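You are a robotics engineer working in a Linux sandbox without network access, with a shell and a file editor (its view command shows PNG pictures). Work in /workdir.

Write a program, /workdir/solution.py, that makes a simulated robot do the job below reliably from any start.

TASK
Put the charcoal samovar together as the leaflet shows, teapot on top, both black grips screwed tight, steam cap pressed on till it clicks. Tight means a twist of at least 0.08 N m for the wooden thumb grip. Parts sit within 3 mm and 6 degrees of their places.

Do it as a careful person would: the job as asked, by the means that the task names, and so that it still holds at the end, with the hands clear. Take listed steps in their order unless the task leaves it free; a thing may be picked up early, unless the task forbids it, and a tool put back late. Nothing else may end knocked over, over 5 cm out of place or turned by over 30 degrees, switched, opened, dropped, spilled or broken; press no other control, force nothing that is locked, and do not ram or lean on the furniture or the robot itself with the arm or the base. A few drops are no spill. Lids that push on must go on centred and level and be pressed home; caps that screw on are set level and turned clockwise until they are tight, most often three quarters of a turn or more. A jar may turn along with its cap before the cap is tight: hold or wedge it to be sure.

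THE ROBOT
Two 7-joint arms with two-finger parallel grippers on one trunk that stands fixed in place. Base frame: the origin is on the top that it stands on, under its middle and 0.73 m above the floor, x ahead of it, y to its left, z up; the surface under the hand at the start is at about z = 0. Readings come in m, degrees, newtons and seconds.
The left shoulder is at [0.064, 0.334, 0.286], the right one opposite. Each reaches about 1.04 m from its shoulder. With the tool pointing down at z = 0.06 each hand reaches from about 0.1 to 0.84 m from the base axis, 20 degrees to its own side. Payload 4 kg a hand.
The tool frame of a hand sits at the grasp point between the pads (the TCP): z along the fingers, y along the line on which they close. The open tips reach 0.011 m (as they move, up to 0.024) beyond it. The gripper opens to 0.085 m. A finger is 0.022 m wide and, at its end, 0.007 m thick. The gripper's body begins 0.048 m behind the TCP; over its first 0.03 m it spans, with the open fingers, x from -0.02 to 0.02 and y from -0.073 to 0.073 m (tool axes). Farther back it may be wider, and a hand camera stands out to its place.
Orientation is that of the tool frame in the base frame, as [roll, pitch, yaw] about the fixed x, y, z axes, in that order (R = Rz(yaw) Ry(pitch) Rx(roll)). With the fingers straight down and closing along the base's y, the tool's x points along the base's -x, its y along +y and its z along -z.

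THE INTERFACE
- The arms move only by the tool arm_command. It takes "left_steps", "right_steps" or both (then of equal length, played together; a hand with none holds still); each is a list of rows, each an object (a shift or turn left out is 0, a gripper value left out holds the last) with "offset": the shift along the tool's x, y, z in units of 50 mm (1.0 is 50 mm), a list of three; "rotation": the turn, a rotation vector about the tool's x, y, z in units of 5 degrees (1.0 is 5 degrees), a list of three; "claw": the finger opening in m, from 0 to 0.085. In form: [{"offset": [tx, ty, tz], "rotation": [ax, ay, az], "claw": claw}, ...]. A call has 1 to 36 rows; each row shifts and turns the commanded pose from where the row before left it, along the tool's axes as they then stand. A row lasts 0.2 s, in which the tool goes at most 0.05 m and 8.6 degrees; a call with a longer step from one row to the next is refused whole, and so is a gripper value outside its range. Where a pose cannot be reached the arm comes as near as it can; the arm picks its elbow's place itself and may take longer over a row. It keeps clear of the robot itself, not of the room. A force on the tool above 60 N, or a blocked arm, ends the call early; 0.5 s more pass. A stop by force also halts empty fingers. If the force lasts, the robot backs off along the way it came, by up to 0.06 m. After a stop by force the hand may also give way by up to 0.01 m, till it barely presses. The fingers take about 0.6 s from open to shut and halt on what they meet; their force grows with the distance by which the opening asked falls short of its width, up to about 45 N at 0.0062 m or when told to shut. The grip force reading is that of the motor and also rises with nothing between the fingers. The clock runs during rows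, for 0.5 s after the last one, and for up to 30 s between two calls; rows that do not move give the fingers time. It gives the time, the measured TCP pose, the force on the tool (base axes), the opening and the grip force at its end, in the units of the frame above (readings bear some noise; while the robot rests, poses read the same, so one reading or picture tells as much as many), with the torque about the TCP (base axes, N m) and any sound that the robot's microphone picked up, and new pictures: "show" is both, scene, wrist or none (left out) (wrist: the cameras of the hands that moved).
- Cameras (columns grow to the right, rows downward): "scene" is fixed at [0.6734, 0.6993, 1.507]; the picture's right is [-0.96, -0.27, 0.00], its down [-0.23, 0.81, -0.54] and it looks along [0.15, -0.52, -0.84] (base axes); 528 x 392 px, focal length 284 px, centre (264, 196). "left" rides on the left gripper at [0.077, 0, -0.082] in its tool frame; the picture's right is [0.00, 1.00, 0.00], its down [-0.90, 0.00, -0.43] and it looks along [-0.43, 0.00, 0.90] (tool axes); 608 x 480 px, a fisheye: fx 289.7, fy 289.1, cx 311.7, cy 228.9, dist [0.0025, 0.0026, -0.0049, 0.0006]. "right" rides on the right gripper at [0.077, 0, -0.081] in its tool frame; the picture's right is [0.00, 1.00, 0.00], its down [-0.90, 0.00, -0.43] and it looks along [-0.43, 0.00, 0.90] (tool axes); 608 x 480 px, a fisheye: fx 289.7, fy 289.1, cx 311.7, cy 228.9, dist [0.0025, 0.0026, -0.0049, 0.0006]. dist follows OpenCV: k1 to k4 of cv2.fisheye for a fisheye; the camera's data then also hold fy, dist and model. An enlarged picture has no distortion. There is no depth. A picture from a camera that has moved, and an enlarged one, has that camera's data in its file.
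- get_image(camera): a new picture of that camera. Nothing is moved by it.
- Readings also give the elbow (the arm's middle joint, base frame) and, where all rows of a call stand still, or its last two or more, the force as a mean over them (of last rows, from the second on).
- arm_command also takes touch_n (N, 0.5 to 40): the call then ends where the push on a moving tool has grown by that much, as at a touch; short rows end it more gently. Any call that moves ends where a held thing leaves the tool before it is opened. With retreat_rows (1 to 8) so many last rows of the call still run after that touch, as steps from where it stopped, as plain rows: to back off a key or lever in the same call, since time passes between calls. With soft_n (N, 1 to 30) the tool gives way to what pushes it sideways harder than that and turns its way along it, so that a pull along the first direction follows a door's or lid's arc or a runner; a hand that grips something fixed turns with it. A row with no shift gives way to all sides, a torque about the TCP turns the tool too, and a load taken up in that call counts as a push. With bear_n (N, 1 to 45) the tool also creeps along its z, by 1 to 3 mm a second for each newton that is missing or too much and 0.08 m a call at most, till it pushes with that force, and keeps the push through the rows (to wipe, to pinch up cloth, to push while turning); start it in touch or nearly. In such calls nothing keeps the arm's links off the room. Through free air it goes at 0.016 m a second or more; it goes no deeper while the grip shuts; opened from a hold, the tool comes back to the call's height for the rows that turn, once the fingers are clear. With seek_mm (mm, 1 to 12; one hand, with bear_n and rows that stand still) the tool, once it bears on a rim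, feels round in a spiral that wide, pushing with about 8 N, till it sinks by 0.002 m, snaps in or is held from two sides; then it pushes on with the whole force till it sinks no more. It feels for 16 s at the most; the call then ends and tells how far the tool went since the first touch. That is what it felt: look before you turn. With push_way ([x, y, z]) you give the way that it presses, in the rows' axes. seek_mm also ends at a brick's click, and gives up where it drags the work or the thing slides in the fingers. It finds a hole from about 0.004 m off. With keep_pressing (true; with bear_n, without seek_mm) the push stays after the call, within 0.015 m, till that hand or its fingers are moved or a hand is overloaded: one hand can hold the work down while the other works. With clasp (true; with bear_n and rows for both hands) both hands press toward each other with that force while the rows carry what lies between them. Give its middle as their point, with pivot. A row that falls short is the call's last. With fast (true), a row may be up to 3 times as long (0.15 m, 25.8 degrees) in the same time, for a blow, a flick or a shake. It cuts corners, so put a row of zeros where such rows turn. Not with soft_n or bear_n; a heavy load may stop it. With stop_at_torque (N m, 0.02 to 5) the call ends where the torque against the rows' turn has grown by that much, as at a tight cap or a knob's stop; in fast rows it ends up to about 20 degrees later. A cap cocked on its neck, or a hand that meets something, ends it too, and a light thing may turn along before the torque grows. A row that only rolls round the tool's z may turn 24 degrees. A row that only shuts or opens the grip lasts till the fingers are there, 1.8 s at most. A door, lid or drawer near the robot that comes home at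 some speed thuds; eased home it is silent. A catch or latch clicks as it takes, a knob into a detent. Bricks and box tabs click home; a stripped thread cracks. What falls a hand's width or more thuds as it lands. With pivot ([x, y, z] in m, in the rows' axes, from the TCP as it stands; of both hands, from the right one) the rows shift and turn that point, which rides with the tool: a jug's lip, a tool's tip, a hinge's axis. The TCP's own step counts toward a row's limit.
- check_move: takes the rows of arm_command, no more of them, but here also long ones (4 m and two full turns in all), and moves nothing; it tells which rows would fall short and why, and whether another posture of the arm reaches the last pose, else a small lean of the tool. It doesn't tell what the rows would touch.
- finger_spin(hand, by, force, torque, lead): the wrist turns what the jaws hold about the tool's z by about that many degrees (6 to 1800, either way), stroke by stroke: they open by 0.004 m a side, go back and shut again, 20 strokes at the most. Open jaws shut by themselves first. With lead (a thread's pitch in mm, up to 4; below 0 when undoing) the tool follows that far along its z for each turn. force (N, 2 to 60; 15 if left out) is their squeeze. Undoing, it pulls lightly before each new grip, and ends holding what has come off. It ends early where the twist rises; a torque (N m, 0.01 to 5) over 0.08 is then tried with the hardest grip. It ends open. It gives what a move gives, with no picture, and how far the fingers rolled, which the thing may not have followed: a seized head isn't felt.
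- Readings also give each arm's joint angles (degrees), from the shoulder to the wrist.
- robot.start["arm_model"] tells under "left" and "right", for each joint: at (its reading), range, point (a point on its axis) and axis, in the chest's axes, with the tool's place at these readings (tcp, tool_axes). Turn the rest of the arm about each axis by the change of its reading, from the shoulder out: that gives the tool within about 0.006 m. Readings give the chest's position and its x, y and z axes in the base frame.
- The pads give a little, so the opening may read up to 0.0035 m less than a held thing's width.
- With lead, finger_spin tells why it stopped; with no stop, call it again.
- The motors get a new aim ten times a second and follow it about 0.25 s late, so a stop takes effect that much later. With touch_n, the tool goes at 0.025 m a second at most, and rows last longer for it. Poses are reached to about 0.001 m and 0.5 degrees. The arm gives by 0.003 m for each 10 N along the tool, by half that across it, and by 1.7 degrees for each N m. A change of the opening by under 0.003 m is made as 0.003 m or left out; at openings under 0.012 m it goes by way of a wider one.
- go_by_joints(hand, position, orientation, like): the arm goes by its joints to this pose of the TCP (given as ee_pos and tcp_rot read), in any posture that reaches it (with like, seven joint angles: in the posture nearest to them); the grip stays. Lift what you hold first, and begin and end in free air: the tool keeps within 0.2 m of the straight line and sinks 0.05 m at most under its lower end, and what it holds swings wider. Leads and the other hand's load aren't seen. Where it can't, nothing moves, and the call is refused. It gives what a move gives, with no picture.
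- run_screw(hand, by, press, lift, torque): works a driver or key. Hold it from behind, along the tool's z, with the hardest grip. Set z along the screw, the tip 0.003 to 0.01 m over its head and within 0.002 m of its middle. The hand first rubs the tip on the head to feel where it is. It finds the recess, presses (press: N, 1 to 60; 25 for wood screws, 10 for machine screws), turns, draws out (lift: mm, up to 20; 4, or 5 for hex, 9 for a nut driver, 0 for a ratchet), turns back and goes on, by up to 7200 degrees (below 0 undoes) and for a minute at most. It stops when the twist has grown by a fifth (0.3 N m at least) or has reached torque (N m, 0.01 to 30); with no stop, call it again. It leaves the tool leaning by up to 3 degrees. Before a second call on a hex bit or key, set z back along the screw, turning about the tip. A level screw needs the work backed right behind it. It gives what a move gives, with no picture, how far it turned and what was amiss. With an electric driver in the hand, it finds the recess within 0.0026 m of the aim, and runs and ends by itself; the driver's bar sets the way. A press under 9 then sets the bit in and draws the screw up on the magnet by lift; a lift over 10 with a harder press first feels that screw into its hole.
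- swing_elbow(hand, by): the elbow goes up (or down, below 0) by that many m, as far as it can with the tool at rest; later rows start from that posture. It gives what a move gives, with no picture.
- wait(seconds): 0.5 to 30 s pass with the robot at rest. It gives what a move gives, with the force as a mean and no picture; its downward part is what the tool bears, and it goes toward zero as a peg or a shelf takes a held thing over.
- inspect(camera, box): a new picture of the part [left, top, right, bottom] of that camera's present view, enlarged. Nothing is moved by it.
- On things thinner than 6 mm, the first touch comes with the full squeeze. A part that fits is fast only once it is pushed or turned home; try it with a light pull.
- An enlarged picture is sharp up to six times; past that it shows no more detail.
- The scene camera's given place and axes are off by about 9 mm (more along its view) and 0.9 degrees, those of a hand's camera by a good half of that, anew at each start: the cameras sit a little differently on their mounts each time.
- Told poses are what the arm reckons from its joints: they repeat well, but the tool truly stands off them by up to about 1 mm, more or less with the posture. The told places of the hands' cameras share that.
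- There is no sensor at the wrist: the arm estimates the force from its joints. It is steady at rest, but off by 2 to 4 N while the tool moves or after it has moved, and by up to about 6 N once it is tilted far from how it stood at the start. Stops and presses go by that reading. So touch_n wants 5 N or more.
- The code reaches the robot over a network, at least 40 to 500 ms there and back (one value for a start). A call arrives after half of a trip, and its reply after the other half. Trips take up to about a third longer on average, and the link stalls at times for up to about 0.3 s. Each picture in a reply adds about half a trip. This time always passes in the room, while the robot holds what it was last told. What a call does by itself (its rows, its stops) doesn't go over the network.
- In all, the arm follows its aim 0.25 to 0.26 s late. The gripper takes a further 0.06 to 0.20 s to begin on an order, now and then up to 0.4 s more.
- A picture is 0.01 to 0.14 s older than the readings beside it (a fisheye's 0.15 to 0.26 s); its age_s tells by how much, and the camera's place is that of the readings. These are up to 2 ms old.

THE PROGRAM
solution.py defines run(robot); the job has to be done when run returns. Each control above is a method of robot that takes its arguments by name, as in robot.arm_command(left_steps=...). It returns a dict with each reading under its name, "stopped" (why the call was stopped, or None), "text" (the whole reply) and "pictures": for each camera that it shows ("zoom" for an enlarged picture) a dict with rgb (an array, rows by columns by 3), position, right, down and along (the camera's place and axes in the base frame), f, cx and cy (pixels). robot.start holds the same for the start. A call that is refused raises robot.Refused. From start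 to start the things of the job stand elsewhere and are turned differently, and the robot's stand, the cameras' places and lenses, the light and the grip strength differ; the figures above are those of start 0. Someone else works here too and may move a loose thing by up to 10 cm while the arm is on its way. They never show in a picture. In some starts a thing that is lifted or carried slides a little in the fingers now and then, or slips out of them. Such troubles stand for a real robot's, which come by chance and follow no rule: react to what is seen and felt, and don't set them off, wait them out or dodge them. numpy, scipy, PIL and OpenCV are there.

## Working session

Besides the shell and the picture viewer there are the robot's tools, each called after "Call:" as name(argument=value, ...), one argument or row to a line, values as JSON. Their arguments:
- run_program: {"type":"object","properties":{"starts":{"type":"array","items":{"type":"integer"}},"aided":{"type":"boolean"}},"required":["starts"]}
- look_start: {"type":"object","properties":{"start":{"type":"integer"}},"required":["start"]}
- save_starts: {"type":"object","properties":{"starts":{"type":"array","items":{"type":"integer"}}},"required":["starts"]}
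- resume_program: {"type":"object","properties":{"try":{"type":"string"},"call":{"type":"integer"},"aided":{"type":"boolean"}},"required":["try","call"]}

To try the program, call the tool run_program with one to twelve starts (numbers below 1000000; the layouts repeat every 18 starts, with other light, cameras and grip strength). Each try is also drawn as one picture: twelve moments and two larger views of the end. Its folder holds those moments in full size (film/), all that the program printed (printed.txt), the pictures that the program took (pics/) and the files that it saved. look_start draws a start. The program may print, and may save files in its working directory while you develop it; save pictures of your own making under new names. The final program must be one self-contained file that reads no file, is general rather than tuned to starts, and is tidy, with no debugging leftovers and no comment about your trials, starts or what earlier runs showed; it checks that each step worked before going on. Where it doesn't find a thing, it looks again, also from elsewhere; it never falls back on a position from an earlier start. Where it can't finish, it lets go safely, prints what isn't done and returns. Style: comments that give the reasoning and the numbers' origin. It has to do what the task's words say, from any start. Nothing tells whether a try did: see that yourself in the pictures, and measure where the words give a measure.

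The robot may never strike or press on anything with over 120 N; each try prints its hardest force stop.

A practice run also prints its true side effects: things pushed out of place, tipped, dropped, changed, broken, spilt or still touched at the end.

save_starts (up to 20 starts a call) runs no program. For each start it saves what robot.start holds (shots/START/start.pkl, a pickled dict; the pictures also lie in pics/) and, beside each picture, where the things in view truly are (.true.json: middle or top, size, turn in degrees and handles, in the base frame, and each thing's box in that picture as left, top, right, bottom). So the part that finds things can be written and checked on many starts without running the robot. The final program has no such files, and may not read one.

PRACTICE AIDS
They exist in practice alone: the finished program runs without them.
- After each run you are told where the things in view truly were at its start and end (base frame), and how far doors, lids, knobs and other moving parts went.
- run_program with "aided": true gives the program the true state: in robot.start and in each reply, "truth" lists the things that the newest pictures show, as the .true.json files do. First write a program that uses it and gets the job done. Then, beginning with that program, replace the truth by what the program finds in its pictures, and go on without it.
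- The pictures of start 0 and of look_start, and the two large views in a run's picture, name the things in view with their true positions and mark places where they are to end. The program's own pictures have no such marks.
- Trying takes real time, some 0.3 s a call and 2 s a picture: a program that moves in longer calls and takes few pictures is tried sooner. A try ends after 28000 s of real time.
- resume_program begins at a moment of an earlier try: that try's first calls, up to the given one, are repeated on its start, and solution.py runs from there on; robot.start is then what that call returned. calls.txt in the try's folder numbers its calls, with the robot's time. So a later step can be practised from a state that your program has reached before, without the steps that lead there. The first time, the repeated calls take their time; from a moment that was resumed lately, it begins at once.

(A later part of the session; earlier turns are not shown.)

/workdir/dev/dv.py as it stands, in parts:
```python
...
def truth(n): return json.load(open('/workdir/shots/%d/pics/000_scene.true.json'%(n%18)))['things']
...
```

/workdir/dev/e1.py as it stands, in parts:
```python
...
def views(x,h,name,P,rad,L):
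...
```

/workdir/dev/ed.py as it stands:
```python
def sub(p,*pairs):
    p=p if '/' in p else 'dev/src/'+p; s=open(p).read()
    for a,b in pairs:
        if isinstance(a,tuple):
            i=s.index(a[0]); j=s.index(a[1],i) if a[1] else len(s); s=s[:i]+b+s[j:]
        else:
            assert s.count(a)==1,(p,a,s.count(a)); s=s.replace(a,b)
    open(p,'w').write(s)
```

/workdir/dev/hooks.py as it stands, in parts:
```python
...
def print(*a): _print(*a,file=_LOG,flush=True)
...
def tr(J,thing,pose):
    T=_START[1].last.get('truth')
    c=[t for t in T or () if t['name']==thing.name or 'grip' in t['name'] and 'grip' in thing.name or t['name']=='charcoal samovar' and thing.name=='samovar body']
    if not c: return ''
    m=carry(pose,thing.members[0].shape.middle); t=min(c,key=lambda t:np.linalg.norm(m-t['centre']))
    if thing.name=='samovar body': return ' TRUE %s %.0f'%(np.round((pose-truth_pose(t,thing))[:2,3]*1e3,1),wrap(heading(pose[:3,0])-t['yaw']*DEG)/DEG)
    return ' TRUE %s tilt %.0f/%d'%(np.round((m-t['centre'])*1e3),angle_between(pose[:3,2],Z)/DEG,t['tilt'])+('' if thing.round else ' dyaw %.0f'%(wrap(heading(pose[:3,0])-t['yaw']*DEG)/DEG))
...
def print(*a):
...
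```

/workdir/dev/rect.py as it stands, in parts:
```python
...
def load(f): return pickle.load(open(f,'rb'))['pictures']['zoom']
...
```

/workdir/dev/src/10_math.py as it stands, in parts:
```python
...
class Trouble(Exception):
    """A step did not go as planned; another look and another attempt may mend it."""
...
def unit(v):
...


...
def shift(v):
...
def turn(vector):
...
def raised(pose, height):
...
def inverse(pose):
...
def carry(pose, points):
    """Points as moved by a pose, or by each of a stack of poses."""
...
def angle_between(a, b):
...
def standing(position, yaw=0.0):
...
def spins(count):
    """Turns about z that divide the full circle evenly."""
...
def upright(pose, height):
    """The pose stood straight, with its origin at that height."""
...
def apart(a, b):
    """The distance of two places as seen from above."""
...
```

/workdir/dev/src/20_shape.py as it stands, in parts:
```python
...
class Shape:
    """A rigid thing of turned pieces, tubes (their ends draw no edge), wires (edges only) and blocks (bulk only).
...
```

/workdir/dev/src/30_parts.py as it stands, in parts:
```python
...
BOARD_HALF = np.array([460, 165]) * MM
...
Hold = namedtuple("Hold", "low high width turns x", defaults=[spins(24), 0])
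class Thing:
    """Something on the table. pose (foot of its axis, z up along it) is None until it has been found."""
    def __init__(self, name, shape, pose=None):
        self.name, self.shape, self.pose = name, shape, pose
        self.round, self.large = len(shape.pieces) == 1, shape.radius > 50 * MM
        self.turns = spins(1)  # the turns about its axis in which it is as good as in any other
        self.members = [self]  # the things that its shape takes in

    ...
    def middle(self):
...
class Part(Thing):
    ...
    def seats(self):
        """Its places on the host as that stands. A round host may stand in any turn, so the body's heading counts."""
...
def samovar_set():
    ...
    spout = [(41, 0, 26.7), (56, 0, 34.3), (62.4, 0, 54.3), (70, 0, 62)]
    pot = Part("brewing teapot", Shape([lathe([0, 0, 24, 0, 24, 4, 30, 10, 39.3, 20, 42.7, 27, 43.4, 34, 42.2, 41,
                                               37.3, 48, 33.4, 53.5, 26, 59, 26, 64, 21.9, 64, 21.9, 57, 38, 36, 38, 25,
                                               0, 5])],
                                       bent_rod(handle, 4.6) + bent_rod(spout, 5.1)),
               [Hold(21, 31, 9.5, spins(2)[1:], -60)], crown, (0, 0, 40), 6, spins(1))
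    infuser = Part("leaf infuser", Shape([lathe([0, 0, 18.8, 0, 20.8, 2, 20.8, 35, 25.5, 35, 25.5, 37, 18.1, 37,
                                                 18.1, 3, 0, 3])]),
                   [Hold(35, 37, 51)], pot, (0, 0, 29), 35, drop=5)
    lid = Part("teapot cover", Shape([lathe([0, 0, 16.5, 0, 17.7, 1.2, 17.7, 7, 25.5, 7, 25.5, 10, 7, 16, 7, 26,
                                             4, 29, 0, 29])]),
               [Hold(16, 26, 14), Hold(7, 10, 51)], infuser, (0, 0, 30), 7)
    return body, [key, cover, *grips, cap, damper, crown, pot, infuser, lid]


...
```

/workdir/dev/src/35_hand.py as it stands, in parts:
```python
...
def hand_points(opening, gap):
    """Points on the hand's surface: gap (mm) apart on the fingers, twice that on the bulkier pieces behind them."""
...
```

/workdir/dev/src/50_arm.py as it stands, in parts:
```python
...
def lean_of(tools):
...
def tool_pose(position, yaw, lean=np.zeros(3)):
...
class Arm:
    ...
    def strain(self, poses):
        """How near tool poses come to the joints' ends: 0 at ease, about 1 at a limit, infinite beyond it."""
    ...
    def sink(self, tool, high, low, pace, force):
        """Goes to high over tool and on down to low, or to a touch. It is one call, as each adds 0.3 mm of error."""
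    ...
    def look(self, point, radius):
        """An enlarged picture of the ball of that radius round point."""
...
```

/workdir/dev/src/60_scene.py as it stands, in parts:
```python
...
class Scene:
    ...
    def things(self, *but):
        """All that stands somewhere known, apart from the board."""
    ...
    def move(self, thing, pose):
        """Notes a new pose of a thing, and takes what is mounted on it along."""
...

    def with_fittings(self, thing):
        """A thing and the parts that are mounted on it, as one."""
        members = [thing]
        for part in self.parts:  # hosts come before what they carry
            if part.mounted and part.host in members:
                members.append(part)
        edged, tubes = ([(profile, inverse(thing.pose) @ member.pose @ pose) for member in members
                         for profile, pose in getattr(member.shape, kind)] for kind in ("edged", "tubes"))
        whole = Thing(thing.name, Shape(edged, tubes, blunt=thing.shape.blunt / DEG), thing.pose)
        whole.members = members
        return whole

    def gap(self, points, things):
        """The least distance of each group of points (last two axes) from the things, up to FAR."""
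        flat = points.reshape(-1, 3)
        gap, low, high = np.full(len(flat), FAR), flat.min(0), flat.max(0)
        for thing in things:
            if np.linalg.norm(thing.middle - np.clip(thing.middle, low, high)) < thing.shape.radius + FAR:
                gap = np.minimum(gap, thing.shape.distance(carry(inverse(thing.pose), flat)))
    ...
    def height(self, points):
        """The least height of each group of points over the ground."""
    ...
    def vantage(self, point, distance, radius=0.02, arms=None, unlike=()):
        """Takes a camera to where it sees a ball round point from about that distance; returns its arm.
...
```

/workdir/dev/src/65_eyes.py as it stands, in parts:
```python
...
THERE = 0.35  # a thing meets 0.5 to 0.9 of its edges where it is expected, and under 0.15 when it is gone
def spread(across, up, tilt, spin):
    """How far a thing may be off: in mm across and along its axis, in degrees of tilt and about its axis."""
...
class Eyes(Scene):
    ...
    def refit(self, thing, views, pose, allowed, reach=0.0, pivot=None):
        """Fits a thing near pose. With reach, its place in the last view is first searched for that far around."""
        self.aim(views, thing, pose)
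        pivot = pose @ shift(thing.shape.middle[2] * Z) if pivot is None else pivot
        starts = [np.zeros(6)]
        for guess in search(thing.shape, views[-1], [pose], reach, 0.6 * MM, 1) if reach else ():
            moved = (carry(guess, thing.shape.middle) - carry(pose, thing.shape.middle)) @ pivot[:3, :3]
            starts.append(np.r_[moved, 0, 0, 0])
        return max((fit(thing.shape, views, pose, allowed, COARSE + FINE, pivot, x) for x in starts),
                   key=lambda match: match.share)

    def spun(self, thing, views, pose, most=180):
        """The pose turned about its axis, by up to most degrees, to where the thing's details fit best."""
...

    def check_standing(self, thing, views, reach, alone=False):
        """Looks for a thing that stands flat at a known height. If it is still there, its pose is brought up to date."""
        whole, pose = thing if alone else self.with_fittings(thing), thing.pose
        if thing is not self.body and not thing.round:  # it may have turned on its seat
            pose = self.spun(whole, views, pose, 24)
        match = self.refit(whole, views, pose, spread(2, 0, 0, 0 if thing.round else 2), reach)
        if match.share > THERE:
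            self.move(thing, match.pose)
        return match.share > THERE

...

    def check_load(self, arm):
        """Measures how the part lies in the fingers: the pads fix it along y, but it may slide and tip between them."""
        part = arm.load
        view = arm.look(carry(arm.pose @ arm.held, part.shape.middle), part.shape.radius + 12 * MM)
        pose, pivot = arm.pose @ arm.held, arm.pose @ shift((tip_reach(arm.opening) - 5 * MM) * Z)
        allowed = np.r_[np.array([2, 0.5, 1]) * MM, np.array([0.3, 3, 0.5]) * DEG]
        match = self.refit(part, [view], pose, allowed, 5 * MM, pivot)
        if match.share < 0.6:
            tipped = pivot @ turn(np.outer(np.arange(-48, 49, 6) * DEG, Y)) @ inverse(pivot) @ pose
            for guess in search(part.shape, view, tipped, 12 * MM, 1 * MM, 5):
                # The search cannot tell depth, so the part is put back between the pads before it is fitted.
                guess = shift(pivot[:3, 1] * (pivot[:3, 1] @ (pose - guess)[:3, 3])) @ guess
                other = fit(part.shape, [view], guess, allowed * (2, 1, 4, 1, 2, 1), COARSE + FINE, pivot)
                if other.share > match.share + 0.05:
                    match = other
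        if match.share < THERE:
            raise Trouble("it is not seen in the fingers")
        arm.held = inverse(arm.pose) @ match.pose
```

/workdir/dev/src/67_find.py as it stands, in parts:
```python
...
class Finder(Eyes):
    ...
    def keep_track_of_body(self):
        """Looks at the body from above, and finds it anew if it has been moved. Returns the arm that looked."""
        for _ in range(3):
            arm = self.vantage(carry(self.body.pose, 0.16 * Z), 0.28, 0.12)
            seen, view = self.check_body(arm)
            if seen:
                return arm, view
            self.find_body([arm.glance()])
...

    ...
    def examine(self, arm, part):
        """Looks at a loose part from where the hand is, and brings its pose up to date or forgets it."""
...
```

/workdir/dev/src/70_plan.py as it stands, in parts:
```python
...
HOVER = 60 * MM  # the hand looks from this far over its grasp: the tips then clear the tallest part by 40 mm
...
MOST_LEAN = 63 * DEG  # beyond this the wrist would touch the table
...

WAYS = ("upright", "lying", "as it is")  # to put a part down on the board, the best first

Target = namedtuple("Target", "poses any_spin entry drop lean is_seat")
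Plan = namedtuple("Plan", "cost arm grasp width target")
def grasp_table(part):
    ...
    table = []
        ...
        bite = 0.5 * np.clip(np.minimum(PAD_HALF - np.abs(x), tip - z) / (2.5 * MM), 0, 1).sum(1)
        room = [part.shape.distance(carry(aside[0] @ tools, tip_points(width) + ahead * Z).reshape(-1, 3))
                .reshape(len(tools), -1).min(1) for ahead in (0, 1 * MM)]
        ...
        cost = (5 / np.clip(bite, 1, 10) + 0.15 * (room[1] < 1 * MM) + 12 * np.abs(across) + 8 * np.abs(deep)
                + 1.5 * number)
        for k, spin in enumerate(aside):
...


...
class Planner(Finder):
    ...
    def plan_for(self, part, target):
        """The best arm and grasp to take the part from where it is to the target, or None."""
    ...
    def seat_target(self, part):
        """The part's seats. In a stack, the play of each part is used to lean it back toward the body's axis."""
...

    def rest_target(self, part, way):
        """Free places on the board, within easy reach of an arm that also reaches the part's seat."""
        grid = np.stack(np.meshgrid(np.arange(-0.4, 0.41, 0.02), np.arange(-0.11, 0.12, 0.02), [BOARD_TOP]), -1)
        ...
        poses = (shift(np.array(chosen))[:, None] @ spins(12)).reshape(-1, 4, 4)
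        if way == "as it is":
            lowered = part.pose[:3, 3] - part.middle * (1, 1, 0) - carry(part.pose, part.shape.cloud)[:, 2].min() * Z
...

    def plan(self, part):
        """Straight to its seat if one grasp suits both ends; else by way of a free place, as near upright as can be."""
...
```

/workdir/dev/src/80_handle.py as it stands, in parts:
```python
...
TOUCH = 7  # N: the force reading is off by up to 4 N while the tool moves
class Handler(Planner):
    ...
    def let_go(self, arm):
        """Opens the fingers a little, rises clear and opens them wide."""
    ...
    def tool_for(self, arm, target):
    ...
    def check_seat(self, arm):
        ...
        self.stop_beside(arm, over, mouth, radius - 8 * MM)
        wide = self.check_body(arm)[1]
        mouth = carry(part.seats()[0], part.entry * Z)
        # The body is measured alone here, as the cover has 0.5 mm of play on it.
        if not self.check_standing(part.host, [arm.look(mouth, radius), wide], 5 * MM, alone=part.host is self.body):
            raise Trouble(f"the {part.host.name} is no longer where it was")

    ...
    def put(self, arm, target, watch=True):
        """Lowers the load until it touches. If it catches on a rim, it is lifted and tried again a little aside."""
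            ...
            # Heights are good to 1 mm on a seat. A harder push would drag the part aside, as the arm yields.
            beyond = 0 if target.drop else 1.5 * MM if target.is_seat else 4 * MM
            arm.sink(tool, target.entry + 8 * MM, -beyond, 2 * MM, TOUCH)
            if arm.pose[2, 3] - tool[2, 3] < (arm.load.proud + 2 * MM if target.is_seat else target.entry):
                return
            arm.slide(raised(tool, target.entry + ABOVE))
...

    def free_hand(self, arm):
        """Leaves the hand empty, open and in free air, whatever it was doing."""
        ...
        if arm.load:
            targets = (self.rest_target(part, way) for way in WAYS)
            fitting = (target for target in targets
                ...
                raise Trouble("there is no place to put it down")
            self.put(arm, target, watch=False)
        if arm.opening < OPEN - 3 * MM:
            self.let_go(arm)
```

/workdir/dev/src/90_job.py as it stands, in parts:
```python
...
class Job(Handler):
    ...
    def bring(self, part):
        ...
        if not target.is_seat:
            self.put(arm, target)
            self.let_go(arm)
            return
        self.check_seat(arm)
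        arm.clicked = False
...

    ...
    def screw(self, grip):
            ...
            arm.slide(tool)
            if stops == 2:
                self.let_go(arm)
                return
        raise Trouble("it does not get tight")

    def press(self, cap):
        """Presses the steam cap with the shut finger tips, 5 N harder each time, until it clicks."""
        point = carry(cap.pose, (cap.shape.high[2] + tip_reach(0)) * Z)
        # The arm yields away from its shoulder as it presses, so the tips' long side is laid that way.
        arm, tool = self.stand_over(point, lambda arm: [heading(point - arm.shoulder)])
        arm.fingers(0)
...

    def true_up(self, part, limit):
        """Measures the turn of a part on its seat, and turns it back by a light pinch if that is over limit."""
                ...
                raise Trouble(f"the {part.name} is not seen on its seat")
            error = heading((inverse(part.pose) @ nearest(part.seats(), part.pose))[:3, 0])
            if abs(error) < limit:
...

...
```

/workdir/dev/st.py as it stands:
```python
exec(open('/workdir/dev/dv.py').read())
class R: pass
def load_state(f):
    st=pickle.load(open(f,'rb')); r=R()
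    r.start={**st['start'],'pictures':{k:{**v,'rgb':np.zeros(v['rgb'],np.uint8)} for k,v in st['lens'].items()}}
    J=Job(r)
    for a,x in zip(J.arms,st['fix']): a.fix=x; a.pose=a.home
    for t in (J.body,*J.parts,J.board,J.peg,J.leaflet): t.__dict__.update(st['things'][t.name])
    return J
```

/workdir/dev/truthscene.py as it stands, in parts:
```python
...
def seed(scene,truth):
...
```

View /workdir/viz/a.png

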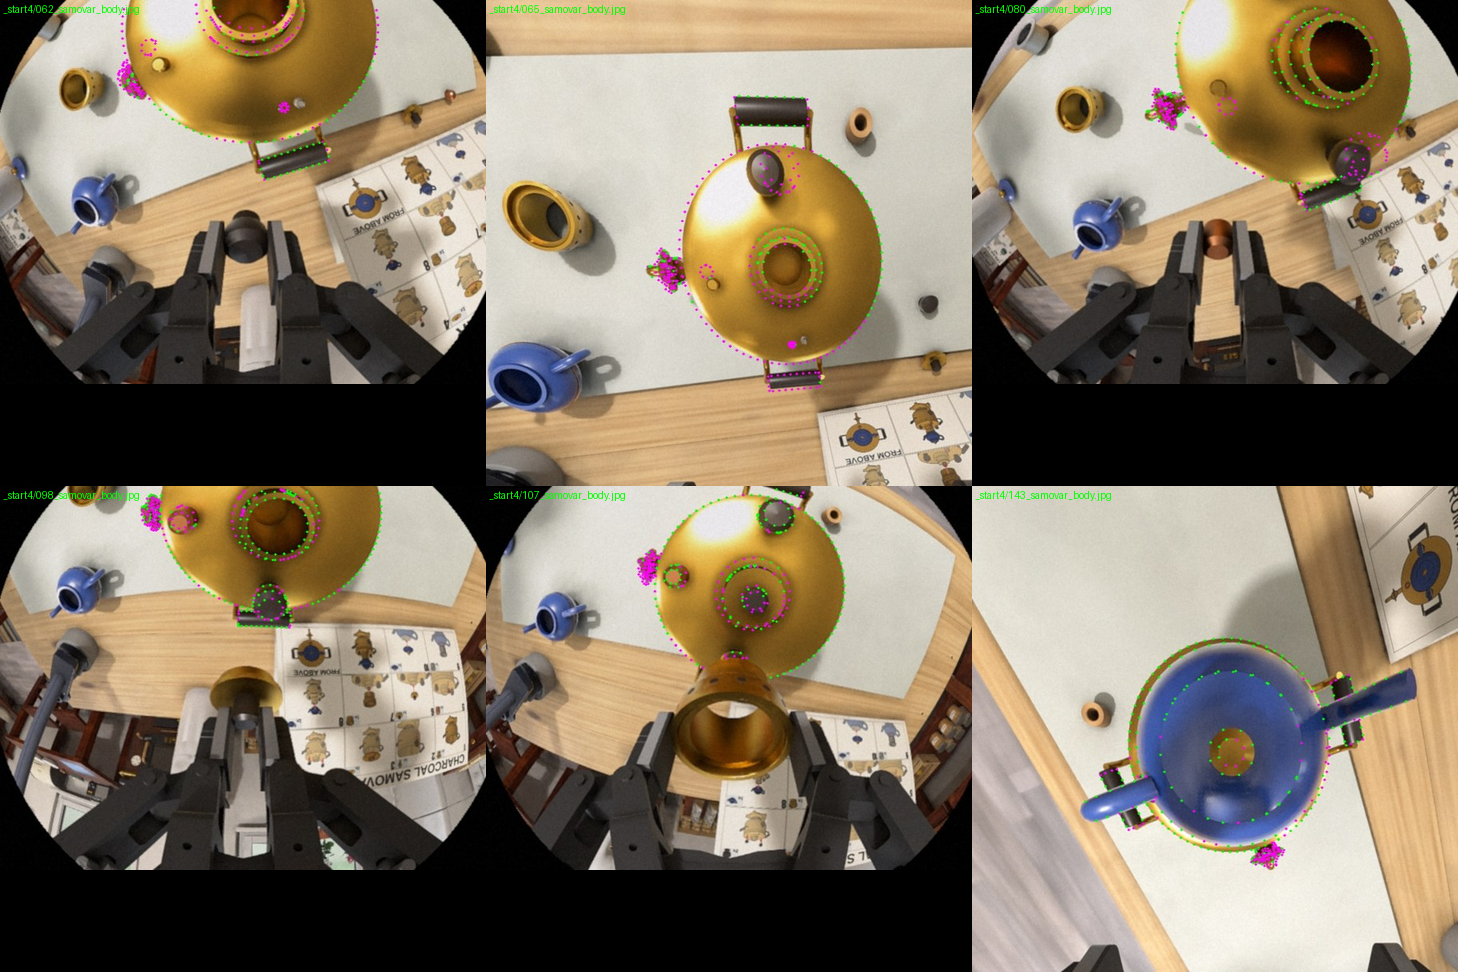

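```bash
cd /workdir
python - <<'E'
exec(open('dev/ed.py').read())
sub('60_scene.py',(('    def with_fittings','    def gap'),'''    def with_fittings(self, thing):
        """A thing as one with the pieces mounted on it whose places do not hang on how any part has turned."""
        carried, whole = [thing], {"edged": list(thing.shape.edged), "tubes": list(thing.shape.tubes)}
        members = {thing}
        for part in self.parts:  # hosts come before what they carry
            if part.mounted and part.host in carried:
                carried.append(part)
                for kind, pieces in whole.items():
                    for profile, pose in getattr(part.shape, kind):
                        pose = inverse(thing.pose) @ part.pose @ pose
                        if (part.round and part.host is thing) or apart(pose[:3, 3], 0) < 5 * MM:
                            pieces.append((profile, pose))
                            members.add(part)
        whole = Thing(thing.name, Shape(*whole.values(), blunt=thing.shape.blunt / DEG), thing.pose)
        whole.members = members
        return whole

'''))
sub('30_parts.py',('self.members = [self]','self.members = {self}'))
sub('65_eyes.py',('''            moved = (carry(guess, thing.shape.middle) - carry(pose, thing.shape.middle)) @ pivot[:3, :3]
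            starts.append(np.r_[moved, 0, 0, 0])
''','''            found = carry(guess, thing.shape.middle)
            moved, ray = (found - np.array([carry(pose, thing.shape.middle), views[-1].camera[:3, 3]])) @ pivot[:3, :3]
            # The search cannot tell depth, so the likeliest place on the line of sight is taken.
            weighted = ray / (allowed[:3] + 1e-6) ** 2
            starts.append(np.r_[moved - ray * (moved @ weighted) / (ray @ weighted), 0, 0, 0])
'''),
(('    def check_standing','    def check_load'),'''    def check_standing(self, thing, views, reach, turning, alone=False):
        """Looks for a thing that stands flat at a known height and may have turned by about turning degrees.

        If it is still there, its pose is brought up to date.
        """
        whole, pose = thing if alone else self.with_fittings(thing), thing.pose
        if turning > 5 and not thing.round:
            pose = self.spun(whole, views, pose, turning)
        match = self.refit(whole, views, pose, spread(2, 0, 0, 0 if thing.round else min(turning, 2)), reach)
        if match.share > THERE:
            self.move(thing, match.pose)
        return match.share > THERE

    def check_body(self, arm, turning):
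        """Measures the body from where the hand is, which cancels the error of the arm's reckoning around there."""
        view = arm.look(carry(self.body.pose, 0.16 * Z), 0.135)
        return self.check_standing(self.body, [view], 15 * MM, turning), view

'''))
sub('67_find.py',('seen, view = self.check_body(arm)','seen, view = self.check_body(arm, 2)'))
sub('80_handle.py',('''        wide = self.check_body(arm)[1]
''','''        # From so near, the handles hardly show, so the body's heading is taken as known.
        wide = self.check_body(arm, 0.2)[1]
'''),('''        if not self.check_standing(part.host, [arm.look(mouth, radius), wide], 5 * MM, alone=part.host is self.body):
''','''        turning, alone = (0.2, True) if part.host is self.body else (24, False)
        if not self.check_standing(part.host, [arm.look(mouth, radius), wide], 5 * MM, turning, alone):
'''),
('''    def free_hand(self, arm):''','''    def set_down(self, arm, target, watch=True):
        """Leaves the load on the board."""
        part = arm.load
        self.put(arm, target, watch)
        self.let_go(arm)
        part.pose = raised(part.pose, -self.height(carry(part.pose, part.shape.cloud)))

    def free_hand(self, arm):'''),
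('''            self.put(arm, target, watch=False)
''','''            self.set_down(arm, target, watch=False)
'''))
sub('90_job.py',('''            self.put(arm, target)
            self.let_go(arm)
            return
''','''            self.set_down(arm, target)
            return
'''),
('''            if stops == 2:
                self.let_go(arm)
                return
        raise Trouble("it does not get tight")
''','''            if stops == 2:
                break
        else:
            raise Trouble("it does not get tight")
        self.let_go(arm)
        self.measure_again(self.cover)
        # Off the wrist's axis, the twist that was felt may have been that of pushing the samovar about.
        if apart(grip.pose[:3, 3], tool[:3, 3]) > 4 * MM:
            raise Trouble("the samovar has shifted under the hand")
'''),
(('    def true_up','            error = heading'),'''    def measure_again(self, part):
        """Measures the body, and then the place and turn of a part on it."""
        wide = self.keep_track_of_body()[1]
        radius = part.shape.radius + 15 * MM
        view = self.vantage(part.middle, 0.13 + radius, radius).look(part.middle, radius)
        if not self.check_standing(part, [wide, view], 5 * MM, 40):
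            raise Trouble(f"the {part.name} is not seen on its seat")

    def true_up(self, part, limit):
        """Measures the turn of a part on its seat, and turns it back by a light pinch if that is over limit."""
        for _ in range(4):
            self.measure_again(part)
'''))
sub('70_plan.py',('''        room = [part.shape''','''        depth = np.where(np.abs(x) < PAD_HALF, tip - z, 0).max(1)
        room = [part.shape'''),
('''                + 1.5 * number)''','''                + 1.5 * number + 60 * np.maximum(4.5 * MM - depth, 0))'''))
E
sed -i 's/thing.members\[0\].shape.middle/min(thing.members,key=lambda t:t.name!=thing.name).shape.middle/' dev/hooks.py
cat > dev/t27.py <<'E'
# Monte Carlo of the planner chain for parts that lie anyhow
exec(open('dev/dv.py').read())
class R: pass
def rests(p):
    c=p.shape.cloud-p.shape.middle
    if p.name=='tap key': return [turn(X*a*DEG) for a in (85,-85)]
    a=np.arange(10,181); h=np.array([-carry(turn(Y*t*DEG),c)[:,2].min() for t in a]); h=np.r_[h,h[-2]]
    return [turn(Y*a[i]*DEG) for i in range(1,len(a)) if h[i]<h[i-1] and h[i]<=h[i+1] and h[i]<=h[max(0,i-8):i+9].min()]
rng=np.random.default_rng(int(sys.argv[1])); names=sys.argv[3:]
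for it in range(int(sys.argv[2])):
    n=int(rng.choice([0,1,2,3,4,5,6,7,8,9,10,11,12,13,15,16,17]))
    r=R(); r.start=pickle.load(open('shots/%d/start.pkl'%n,'rb'))
    S=Job(r); seed(S,truth(n))
    for a in S.arms: a.pose=a.home
    if S.leaflet.pose is None: S.leaflet.pose=dict(pickle.load(open(sorted(glob.glob('runs/01[67]_start%d/*spot.pkl'%n))[0],'rb'))['things'])['leaflet']
    for p in S.parts:
        if p.pose is not None and not p.large and (not names or any(k in p.name for k in names)) and p.name[:5]!='right':
            R_=rests(p); w=R_[rng.integers(len(R_))]
            while 1:
                pos=carry(S.board.pose,np.r_[rng.uniform(-1,1,2)*(BOARD_HALF-.03),0]); P=standing(pos,rng.uniform(0,7))@w@shift(-p.shape.middle)
                P=raised(P,-S.height(carry(P,p.shape.cloud)))
                if S.gap(carry(P,p.shape.cloud),S.things(p))>4*MM and apart(pos,S.body.pose[:3,3])>.075 and .15<pos[0]<.72: break
            p.pose=P; s='%2d %-14s tilt %3.0f at %s d%.0f:'%(n,p.name[-14:],angle_between(P[:3,2],Z)/DEG,np.round(pos[:2],2),apart(pos,S.body.pose[:3,3])*1e3); t0=time.time()
            for k in range(7):
                try: pl=S.plan(p)
                except Trouble as e: s+=' NO GRASP'; break
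                a=pl.arm; T=p.pose@pl.grasp
                a.pose=raised(T,HOVER); a.load=p; a.opening=pl.width
                a.held=shift(rng.normal(0,.6*MM,3)*(1,.3,1))@inverse(pl.grasp)
                try: G=S.tool_for(a,pl.target)
                except Trouble: s+=' (held?)'; a.held=inverse(pl.grasp); G=S.tool_for(a,pl.target)
                s+=' %s%.0f>%.0f c%.1f'%(a.side[0],lean_of(T)/DEG,lean_of(G)/DEG,pl.cost)
                a.load=None; a.pose=a.home
                if pl.target.is_seat: s+=' SEAT'; break
                P=G@a.held; tl=angle_between(P[:3,2],Z)
                if p.name!='tap key' and tl>20*DEG:
                    t=min((angle_between(w[:3,2],Z) for w in R_),key=lambda t:abs(t-tl)); m=carry(P,p.shape.middle)
                    if t<179*DEG: P=shift(m)@turn(unit(np.cross(Z,P[:3,2]))*(t-tl))@shift(-m)@P
                elif tl<=20*DEG: P=upright(P,0)
                p.pose=raised(P,-S.height(carry(P,p.shape.cloud))); s+='[%.0f]'%(angle_between(p.pose[:3,2],Z)/DEG)
            else: s+=' LOOP'
            print(s,'%.0fs'%(time.time()-t0),flush=True)
        p.pose=p.seats()[0]; p.mounted=True
E
export OMP_NUM_THREADS=1; (python dev/t27.py 1 5 > /tmp/a.txt 2>&1 &  python dev/t27.py 2 5 > /tmp/b.txt 2>&1; wait); cat /tmp/a.txt /tmp/b.txt | sort -k2,3
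```

```text
 0 chimney damper tilt 180 at [ 0.61 -0.39] d319: r40>50 c7.0[65] r35>30 c3.5 SEAT 1s
 2 chimney damper tilt 134 at [ 0.61 -0.16] d160: r27>20 c4.8[65] r35>30 c3.5 SEAT 1s
 4 chimney damper tilt 134 at [0.26 0.32] d464: l24>20 c4.7[65] l35>30 c3.5 SEAT 1s
 8 chimney damper tilt 134 at [0.23 0.12] d274: r24>20 c4.8[65] r35>30 c3.7 SEAT 1s
 9 chimney damper tilt 180 at [ 0.52 -0.24] d167: r40>50 c7.1[65] r35>30 c3.5 SEAT 2s
13 chimney damper tilt  65 at [ 0.53 -0.21] d177: r37>30 c3.8 SEAT 0s
15 chimney damper tilt 134 at [0.4  0.12] d181: r14>30 c4.6[65] l35>30 c3.7 SEAT 2s
15 chimney damper tilt 180 at [ 0.7  -0.16] d300: r40>50 c7.1[65] r35>30 c3.5 SEAT 1s
16 chimney damper tilt  65 at [0.24 0.3 ] d416: r5>60 c5.0[0] r0>0 c1.7 SEAT 2s
16 chimney damper tilt 180 at [ 0.68 -0.2 ] d254: r40>50 c7.1[65] r35>30 c3.5 SEAT 1s
 0 eft thumb grip tilt 180 at [ 0.52 -0.22] d130: r60>30 c6.4[77] r47>30 c4.4 SEAT 1s
 2 eft thumb grip tilt 180 at [0.18 0.28] d452: r60>30 c6.5[77] l48>30 c5.7 SEAT 1s
 4 eft thumb grip tilt  77 at [0.17 0.13] d376: l17>60 c5.0[0] r0>0 c1.5 SEAT 1s
 8 eft thumb grip tilt  77 at [0.47 0.02] d129: l57>20 c6.0 SEAT 0s
 9 eft thumb grip tilt  77 at [0.4  0.16] d248: l48>30 c5.4 SEAT 0s
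13 eft thumb grip tilt  77 at [ 0.71 -0.24] d334: r47>30 c4.4 SEAT 0s
15 eft thumb grip tilt  77 at [ 0.59 -0.18] d215: l48>30 c5.7 SEAT 1s
15 eft thumb grip tilt 180 at [0.35 0.11] d178: l60>30 c7.6[77] l48>30 c5.5 SEAT 2s
16 eft thumb grip tilt 180 at [0.28 0.16] d294: l60>30 c6.7[77] l30>50 c4.8[0] l0>0 c1.5 SEAT 3s
16 eft thumb grip tilt 180 at [0.47 0.15] d150: l60>30 c6.3[77] l47>30 c4.3 SEAT 1s
 0 leaf infuser   tilt  82 at [ 0.65 -0.3 ] d279: r42>40 c5.7[0] r0>0 c4.2 SEAT 2s
 2 leaf infuser   tilt  82 at [ 0.62 -0.3 ] d281: r35>50 c6.0[0] r0>0 c4.2 SEAT 1s
 4 leaf infuser   tilt  82 at [ 0.39 -0.13] d93: NO GRASP 3s
 8 leaf infuser   tilt 180 at [0.18 0.06] d269: NO GRASP 0s
 9 leaf infuser   tilt  82 at [ 0.45 -0.22] d146: r42>40 c5.7[0] r0>0 c4.1 SEAT 2s
13 leaf infuser   tilt 180 at [0.34 0.  ] d108: NO GRASP 1s
15 leaf infuser   tilt  82 at [ 0.69 -0.26] d334: r42>40 c5.7[0] r0>0 c4.2 SEAT 2s
15 leaf infuser   tilt  82 at [0.5 0.1] d169: l42>40 c5.8[0] l0>0 c4.2 SEAT 3s
16 leaf infuser   tilt  82 at [0.23 0.18] d348: l42>40 c5.9[0] l0>0 c4.2 SEAT 2s
16 leaf infuser   tilt 180 at [0.28 0.26] d360: NO GRASP 0s
 0 steam cap      tilt 180 at [ 0.34 -0.12] d90: l40>50 c5.5[90] l0>0 c1.1[90] r60>30 c6.0[0] l0>0 c2.0 SEAT 3s
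 2 steam cap      tilt  90 at [0.41 0.09] d161: r0>0 c1.3[90] l0>0 c1.1[90] l0>0 c1.1[90] l0>0 c1.1[90] l0>0 c1.1[90] l0>0 c1.1[90] l0>0 c1.1[90] LOOP 3s
 4 steam cap      tilt 134 at [0.26 0.12] d299: r24>20 c2.2[90] r0>0 c1.2[90] r0>0 c1.2[90] r0>0 c1.2[90] r0>0 c1.2[90] r0>0 c1.2[90] r0>0 c1.2[90] LOOP 3s
 8 steam cap      tilt 180 at [0.27 0.11] d239: r40>50 c6.1[90] r60>30 c6.4[0] r0>0 c2.0 SEAT 2s
 9 steam cap      tilt  90 at [0.47 0.08] d158: r10>10 c1.4[90] r60>30 c6.4[0] l0>0 c1.9 SEAT 2s
13 steam cap      tilt 180 at [0.21 0.12] d292: r40>50 c6.0[90] r0>0 c1.5[90] r0>0 c1.2[90] r0>0 c1.2[90] r0>0 c1.2[90] r0>0 c1.2[90] r0>0 c1.2[90] LOOP 6s
15 steam cap      tilt 134 at [0.41 0.12] d173: l24>20 c2.2[90] l10>10 c1.4[90] l0>0 c1.2[90] l0>0 c1.2[90] l0>0 c1.2[90] l0>0 c1.2[90] l0>0 c1.2[90] LOOP 5s
15 steam cap      tilt 180 at [0.27 0.02] d173: r40>50 c5.6[90] r0>0 c1.2[90] r0>0 c1.2[90] r0>0 c1.2[90] r0>0 c1.2[90] r0>0 c1.2[90] r0>0 c1.2[90] LOOP 5s
16 steam cap      tilt 180 at [0.34 0.24] d305: r40>50 c7.0[90] l0>0 c1.2[90] l0>0 c1.2[90] l0>0 c1.2[90] l0>0 c1.2[90] l0>0 c1.2[90] l0>0 c1.2[90] LOOP 4s
16 steam cap      tilt 180 at [0.44 0.14] d159: l40>50 c5.5[90] l0>0 c1.1[90] l0>0 c1.1[90] l0>0 c1.1[90] l0>0 c1.1[90] l0>0 c1.1[90] l0>0 c1.1[90] LOOP 4s
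 0 tap key        tilt  85 at [0.43 0.1 ] d227: l55>30 c8.4 SEAT 0s
 2 tap key        tilt  85 at [ 0.46 -0.21] d177: r25>60 c7.3[0] r0>0 c2.7 SEAT 1s
 4 tap key        tilt  85 at [0.52 0.02] d125: NO GRASP 5s
 8 tap key        tilt  85 at [0.25 0.3 ] d418: l16>10 c4.7[90] l20>20 c4.3[90] r20>20 c4.2[90] r20>20 c4.1[90] r20>20 c4.1[90] r20>20 c4.1[90] r20>20 c4.1[90] LOOP 4s
 9 tap key        tilt  85 at [0.27 0.08] d251: l25>60 c7.8[0] r0>0 c2.8 SEAT 2s
13 tap key        tilt  85 at [0.21 0.16] d317: r15>15 c6.5[85] l35>50 c8.4[0] l0>0 c2.7 SEAT 5s
15 tap key        tilt  85 at [ 0.34 -0.01] d98: r25>20 c7.8[90] r30>60 c7.3[0] r0>0 c2.8 SEAT 4s
15 tap key        tilt  85 at [ 0.53 -0.01] d118: r55>50 c8.7[90] l60>30 c9.7 SEAT 3s
16 tap key        tilt  85 at [0.26 0.22] d339: l25>60 c7.1[0] l0>0 c2.8 SEAT 2s
16 tap key        tilt  85 at [0.39 0.24] d272: l25>60 c7.9[0] r0>0 c2.8 SEAT 1s
 0 teapot cover   tilt 180 at [0.35 0.13] d270: l40>50 c7.1[139] l29>20 c4.7[139] l29>20 c4.7[139] l29>20 c4.7[139] l29>20 c4.7[139] l29>20 c4.7[139] l29>20 c4.7[139] LOOP 6s
 2 teapot cover   tilt 180 at [ 0.56 -0.22] d193: r40>50 c7.0[139] r19>30 c4.7[139] r19>30 c4.7[139] r19>30 c4.7[139] r19>30 c4.7[139] r19>30 c4.7[139] r19>30 c4.7[139] LOOP 6s
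 4 teapot cover   tilt 139 at [ 0.67 -0.39] d356: r22>30 c4.9[139] r29>20 c4.7[139] r19>30 c4.7[139] r19>30 c4.7[139] r19>30 c4.7[139] r19>30 c4.7[139] r19>30 c4.7[139] LOOP 4s
 8 teapot cover   tilt 180 at [0.49 0.1 ] d207: l40>50 c7.0[139] l19>30 c4.7[139] l19>30 c4.7[139] l19>30 c4.7[139] l19>30 c4.7[139] l19>30 c4.7[139] l19>30 c4.7[139] LOOP 8s
 9 teapot cover   tilt 180 at [ 0.66 -0.27] d265: r40>50 c7.0[139] r29>20 c4.7[139] r29>20 c4.7[139] r19>30 c4.8[139] r19>30 c4.8[139] r19>30 c4.8[139] r19>30 c4.8[139] LOOP 6s
13 teapot cover   tilt 180 at [ 0.59 -0.14] d188: r40>50 c7.1[139] r19>30 c4.7[139] r19>30 c4.7[139] r19>30 c4.7[139] r19>30 c4.7[139] r19>30 c4.7[139] r19>30 c4.7[139] LOOP 8s
15 teapot cover   tilt 139 at [0.28 0.1 ] d205: l19>30 c4.8[139] r29>20 c4.8[139] l19>30 c4.8[139] l19>30 c4.8[139] l19>30 c4.8[139] l19>30 c4.8[139] l19>30 c4.8[139] LOOP 6s
15 teapot cover   tilt 180 at [ 0.51 -0.02] d93: l50>40 c8.0[139] r29>20 c4.7[139] r29>20 c4.7[139] r29>20 c4.7[139] r29>20 c4.7[139] r29>20 c4.7[139] r29>20 c4.7[139] LOOP 13s
16 teapot cover   tilt 139 at [0.39 0.21] d244: l29>20 c4.7[139] l29>20 c4.7[139] l29>20 c4.7[139] l29>20 c4.7[139] l29>20 c4.7[139] l29>20 c4.7[139] l29>20 c4.7[139] LOOP 4s
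16 teapot cover   tilt 180 at [ 0.43 -0.11] d153: r50>40 c7.2[139] r19>30 c4.7[139] r29>20 c4.9[139] r29>20 c4.9[139] r29>20 c4.9[139] r29>20 c4.9[139] r29>20 c4.9[139] LOOP 11s
 0 teapot crown   tilt  80 at [ 0.6  -0.23] d201: r30>50 c3.8[0] r0>0 c1.0 SEAT 1s
 2 teapot crown   tilt  80 at [0.48 0.08] d117: l25>10 c2.7[80] l50>30 c4.0 SEAT 7s
 4 teapot crown   tilt 180 at [ 0.64 -0.32] d287: r40>50 c4.5[80] r50>30 c3.8 SEAT 0s
 8 teapot crown   tilt 180 at [0.23 0.19] d331: l50>40 c4.6[80] l50>30 c3.8 SEAT 1s
 9 teapot crown   tilt  80 at [0.25 0.25] d388: l51>30 c4.1 SEAT 0s
13 teapot crown   tilt 180 at [ 0.51 -0.23] d179: r50>40 c4.5[80] l50>30 c4.3 SEAT 1s
15 teapot crown   tilt  80 at [ 0.54 -0.27] d242: r33>50 c3.9[0] r0>0 c1.0 SEAT 2s
15 teapot crown   tilt 180 at [0.37 0.05] d117: l50>40 c4.8[80] r51>30 c5.9 SEAT 3s
16 teapot crown   tilt  80 at [0.3  0.27] d351: l50>30 c3.8 SEAT 0s
16 teapot crown   tilt 180 at [0.27 0.04] d261: l50>40 c4.7[80] r51>30 c4.2 SEAT 1s
```

```bash
cd /workdir && python - <<'E'
exec(open('dev/ed.py').read())
sub('70_plan.py',('''
WAYS = ("upright", "lying", "as it is")  # to put a part down on the board, the best first
''','''MOST_TIP = 75 * DEG  # one grasp tips a part by this much at ease: from 45 degrees of lean to 30 the other way
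'''),
('''    def rest_target(self, part, way):
        """Free places on the board, within easy reach of an arm that also reaches the part's seat."""''',
'''    def rest_target(self, part, tilt):
        """Free places on the board to leave the part at that tilt, in easy reach of an arm that also reaches its seat."""'''),
(('''        if way == "as it is":''',None),'''        if tilt > 40 * DEG:
            # It will be stood up by a hand that leans over from its top end, so it has to point a way that allows that.
            tools = poses @ tool_pose(0.03 * Z, np.pi, 50 * DEG * Y)
            ease = np.min([arm.strain(tools) + arm.strain(raised(tools, HOVER)) for arm in self.arms], 0)
            ease += 30 * (FAR - self.gap(carry(tools, hand_points(OPEN, 14)), self.things(part)))
            poses = poses[np.argsort(ease)[:40]]
        _, y, z = (part.shape.cloud - part.shape.middle[2] * Z).T
        ways = (standing((np.abs(y) * np.sin(tilt) - z * np.cos(tilt)).max() * Z, np.array([0, np.pi]))
                @ turn(np.outer([tilt, -tilt], Y)) @ shift(-part.shape.middle[2] * Z))
        return Target((poses[:, None] @ ways).reshape(-1, 4, 4), True, 30 * MM, 1.5 * MM, MOST_LEAN, False)

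    def targets(self, part):
        """Where a part may go next, the best first: its seat, a rest from which it falls nearer to upright, any rest."""
        yield self.seat_target(part)
        tilt = angle_between(part.pose[:3, 2], Z)
        if part is not self.key:
            yield from (self.rest_target(part, less) for less in np.arange(max(tilt - MOST_TIP, 0), tilt - 5 * DEG, 0.25))
        elif self.peg.pose is not None and tilt > 20 * DEG:
            # The key would topple off its narrow end, so it is stood in its peg: half way in is deep enough to let go.
            yield Target(raised(self.peg.pose, 4 * MM) @ spins(12), True, 20 * MM, 8 * MM, MOST_LEAN, False)
        yield self.rest_target(part, tilt)

    def plan(self, part):
        for target in self.targets(part):
            plan = self.plan_for(part, target)
            if plan:
                return plan
        raise Trouble("no grasp is within reach")
'''))
sub('30_parts.py',('[Hold(35, 37, 51)], pot','[Hold(35, 37, 51), Hold(2, 30, 41.6)], pot'))
sub('80_handle.py',('''        part.pose = raised(part.pose, -self.height(carry(part.pose, part.shape.cloud)))
''','''        part.pose = raised(part.pose, -target.drop)
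        self.examine(arm, part)
'''),('''        """Leaves the load on the board."""''','''        """Leaves the load at a place of rest, and looks how it has settled there."""'''),
('''(self.rest_target(part, way) for way in WAYS)''','''(self.rest_target(part, tilt * DEG) for tilt in range(0, 181, 15))'''),
('''            if arm.pose[2, 3] - tool[2, 3] < (arm.load.proud + 2 * MM if target.is_seat else target.entry):
''','''            if arm.pose[2, 3] - tool[2, 3] < (arm.load.proud + 2 * MM if target.is_seat else 6 * MM):
'''),
('''            beyond = 0 if target.drop else 1.5 * MM if target.is_seat else 4 * MM
            arm.sink(tool, target.entry + 8 * MM, -beyond, 2 * MM, TOUCH)
''','''            arm.sink(tool, target.entry + 8 * MM, 0 if target.drop else -1.5 * MM, 2 * MM, TOUCH)
'''))
sub('dev/t27.py',('''                if p.name!='tap key' and tl>20*DEG:
                    t=min((angle_between(w[:3,2],Z) for w in R_),key=lambda t:abs(t-tl)); m=carry(P,p.shape.middle)
''','''                if p.name=='tap key' and tl<.1:
                    p.pose=raised(P,-pl.target.drop); s+='[peg]'; continue
                if p.name=='teapot cover' and tl<85*DEG: tl=0
                if p.name!='tap key' and tl>20*DEG:
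                    t=min((angle_between(w[:3,2],Z) for w in R_),key=lambda t:abs(t-tl)); m=carry(P,p.shape.middle)
'''),("s+=' %s%.0f>%.0f c%.1f'%(a.side[0],lean_of(T)/DEG,lean_of(G)/DEG,pl.cost)","s+=' %s%.0f>%.0f w%.0f c%.1f'%(a.side[0],lean_of(T)/DEG,lean_of(G)/DEG,pl.width*1e3,pl.cost)"),
("    for p in S.parts:\n","""    if S.peg.pose is None: S.peg.pose=dict(pickle.load(open(sorted(glob.glob('runs/01[67]_start%d/*spot.pkl'%n))[-1],'rb'))['things']).get('peg')
    for p in S.parts:\n"""))
E
cat dev/truthscene.py; export OMP_NUM_THREADS=1; (python dev/t27.py 1 5 > /tmp/a.txt 2>&1 &  python dev/t27.py 2 5 > /tmp/b.txt 2>&1; wait); cat /tmp/a.txt /tmp/b.txt | sort -k2,3
```

```text
NAMES={'tap key':'tap key','ring cover':'ring cover','steam cap':'steam cap','chimney damper':'chimney damper','teapot crown':'teapot crown','brewing teapot':'brewing teapot','leaf infuser':'leaf infuser','teapot cover':'teapot cover'}
def truth_pose(t,thing):
    yaw=t['yaw']*DEG; c=np.array(t['centre'])
    if t['name']=='charcoal samovar': return standing(c*[1,1,0]-0.03*level(yaw-np.pi/2)+[0,0,.012],yaw)
    if t['name']=='samovar board': return standing(c*[1,1,0],yaw)
    if t['name']=='samovar leaflet': return standing(c*[1,1,0]+0.0965*level(yaw-np.pi/2),yaw)
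    T=standing(c,yaw)@turn(X*t['tilt']*DEG)@shift(-thing.shape.middle)
    if t['tilt']==0: T[2,3]=round(T[2,3]/.012)*.012
    return T
def seed(scene,truth):
    grips=[p for p in scene.parts if 'grip' in p.name]
    for t in truth:
        n=t['name']
        if n=='wooden thumb grip': th=grips.pop(0)
        else: th={'charcoal samovar':scene.body,'samovar board':scene.board,'samovar leaflet':scene.leaflet,**{p.name:p for p in scene.parts}}.get(n)
        if th: th.pose=truth_pose(t,th)
                                                            ~~~~~~~~~~~~~~~~~~~~~~~~~~~~~~~~~~~~~~~~~~~~~~~~~~~~^^^^
                                                            ~~~~~~~~~~~~~~~~~~~~~~~~~~~~~~~~~~~~~~~~~~~~~~~~~~~~^^^^
  File "/workdir/dev/t27.py", line 16, in <module>
  File "/workdir/dev/t27.py", line 16, in <module>
Traceback (most recent call last):
Traceback (most recent call last):
IndexError: list index out of range
IndexError: list index out of range
 8 steam cap      tilt 180 at [0.27 0.11] d239: r40>35 w16 c4.1[90] r40>35 w16 c4.0[0] r0>0 w16 c2.1 SEAT 3s
 9 steam cap      tilt 134 at [ 0.57 -0.25] d198: r34>41 w16 c3.5[90] r40>35 w16 c3.8[0] r0>0 w16 c1.9 SEAT 2s
 8 tap key        tilt  85 at [0.25 0.3 ] d418: l16>5 w18 c4.7[85] r15>15 w18 c3.9[85] r15>15 w18 c3.9[85] r15>15 w18 c3.9[85] r15>15 w18 c3.9[85] r15>15 w18 c3.9[85] r15>15 w18 c3.9[85] LOOP 3s
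 9 tap key        tilt  85 at [ 0.69 -0.31] d321: r15>15 w18 c4.1[85] l55>30 w35 c8.5 SEAT 1s
 8 teapot cover   tilt 180 at [0.41 0.1 ] d191: l40>35 w51 c6.0[139] r39>36 w51 c6.2[0] l0>0 w14 c1.4 SEAT 6s
 9 teapot cover   tilt 139 at [0.32 0.23] d337: l39>36 w51 c6.1[0] l0>0 w14 c1.5 SEAT 1s
 8 teapot crown   tilt 180 at [0.23 0.19] d331: l40>35 w58 c3.6[80] l50>30 w58 c3.8 SEAT 1s
 9 teapot crown   tilt  80 at [ 0.33 -0.1 ] d140: l31>51 w58 c4.1[0] r0>0 w58 c1.0 SEAT 8s
```

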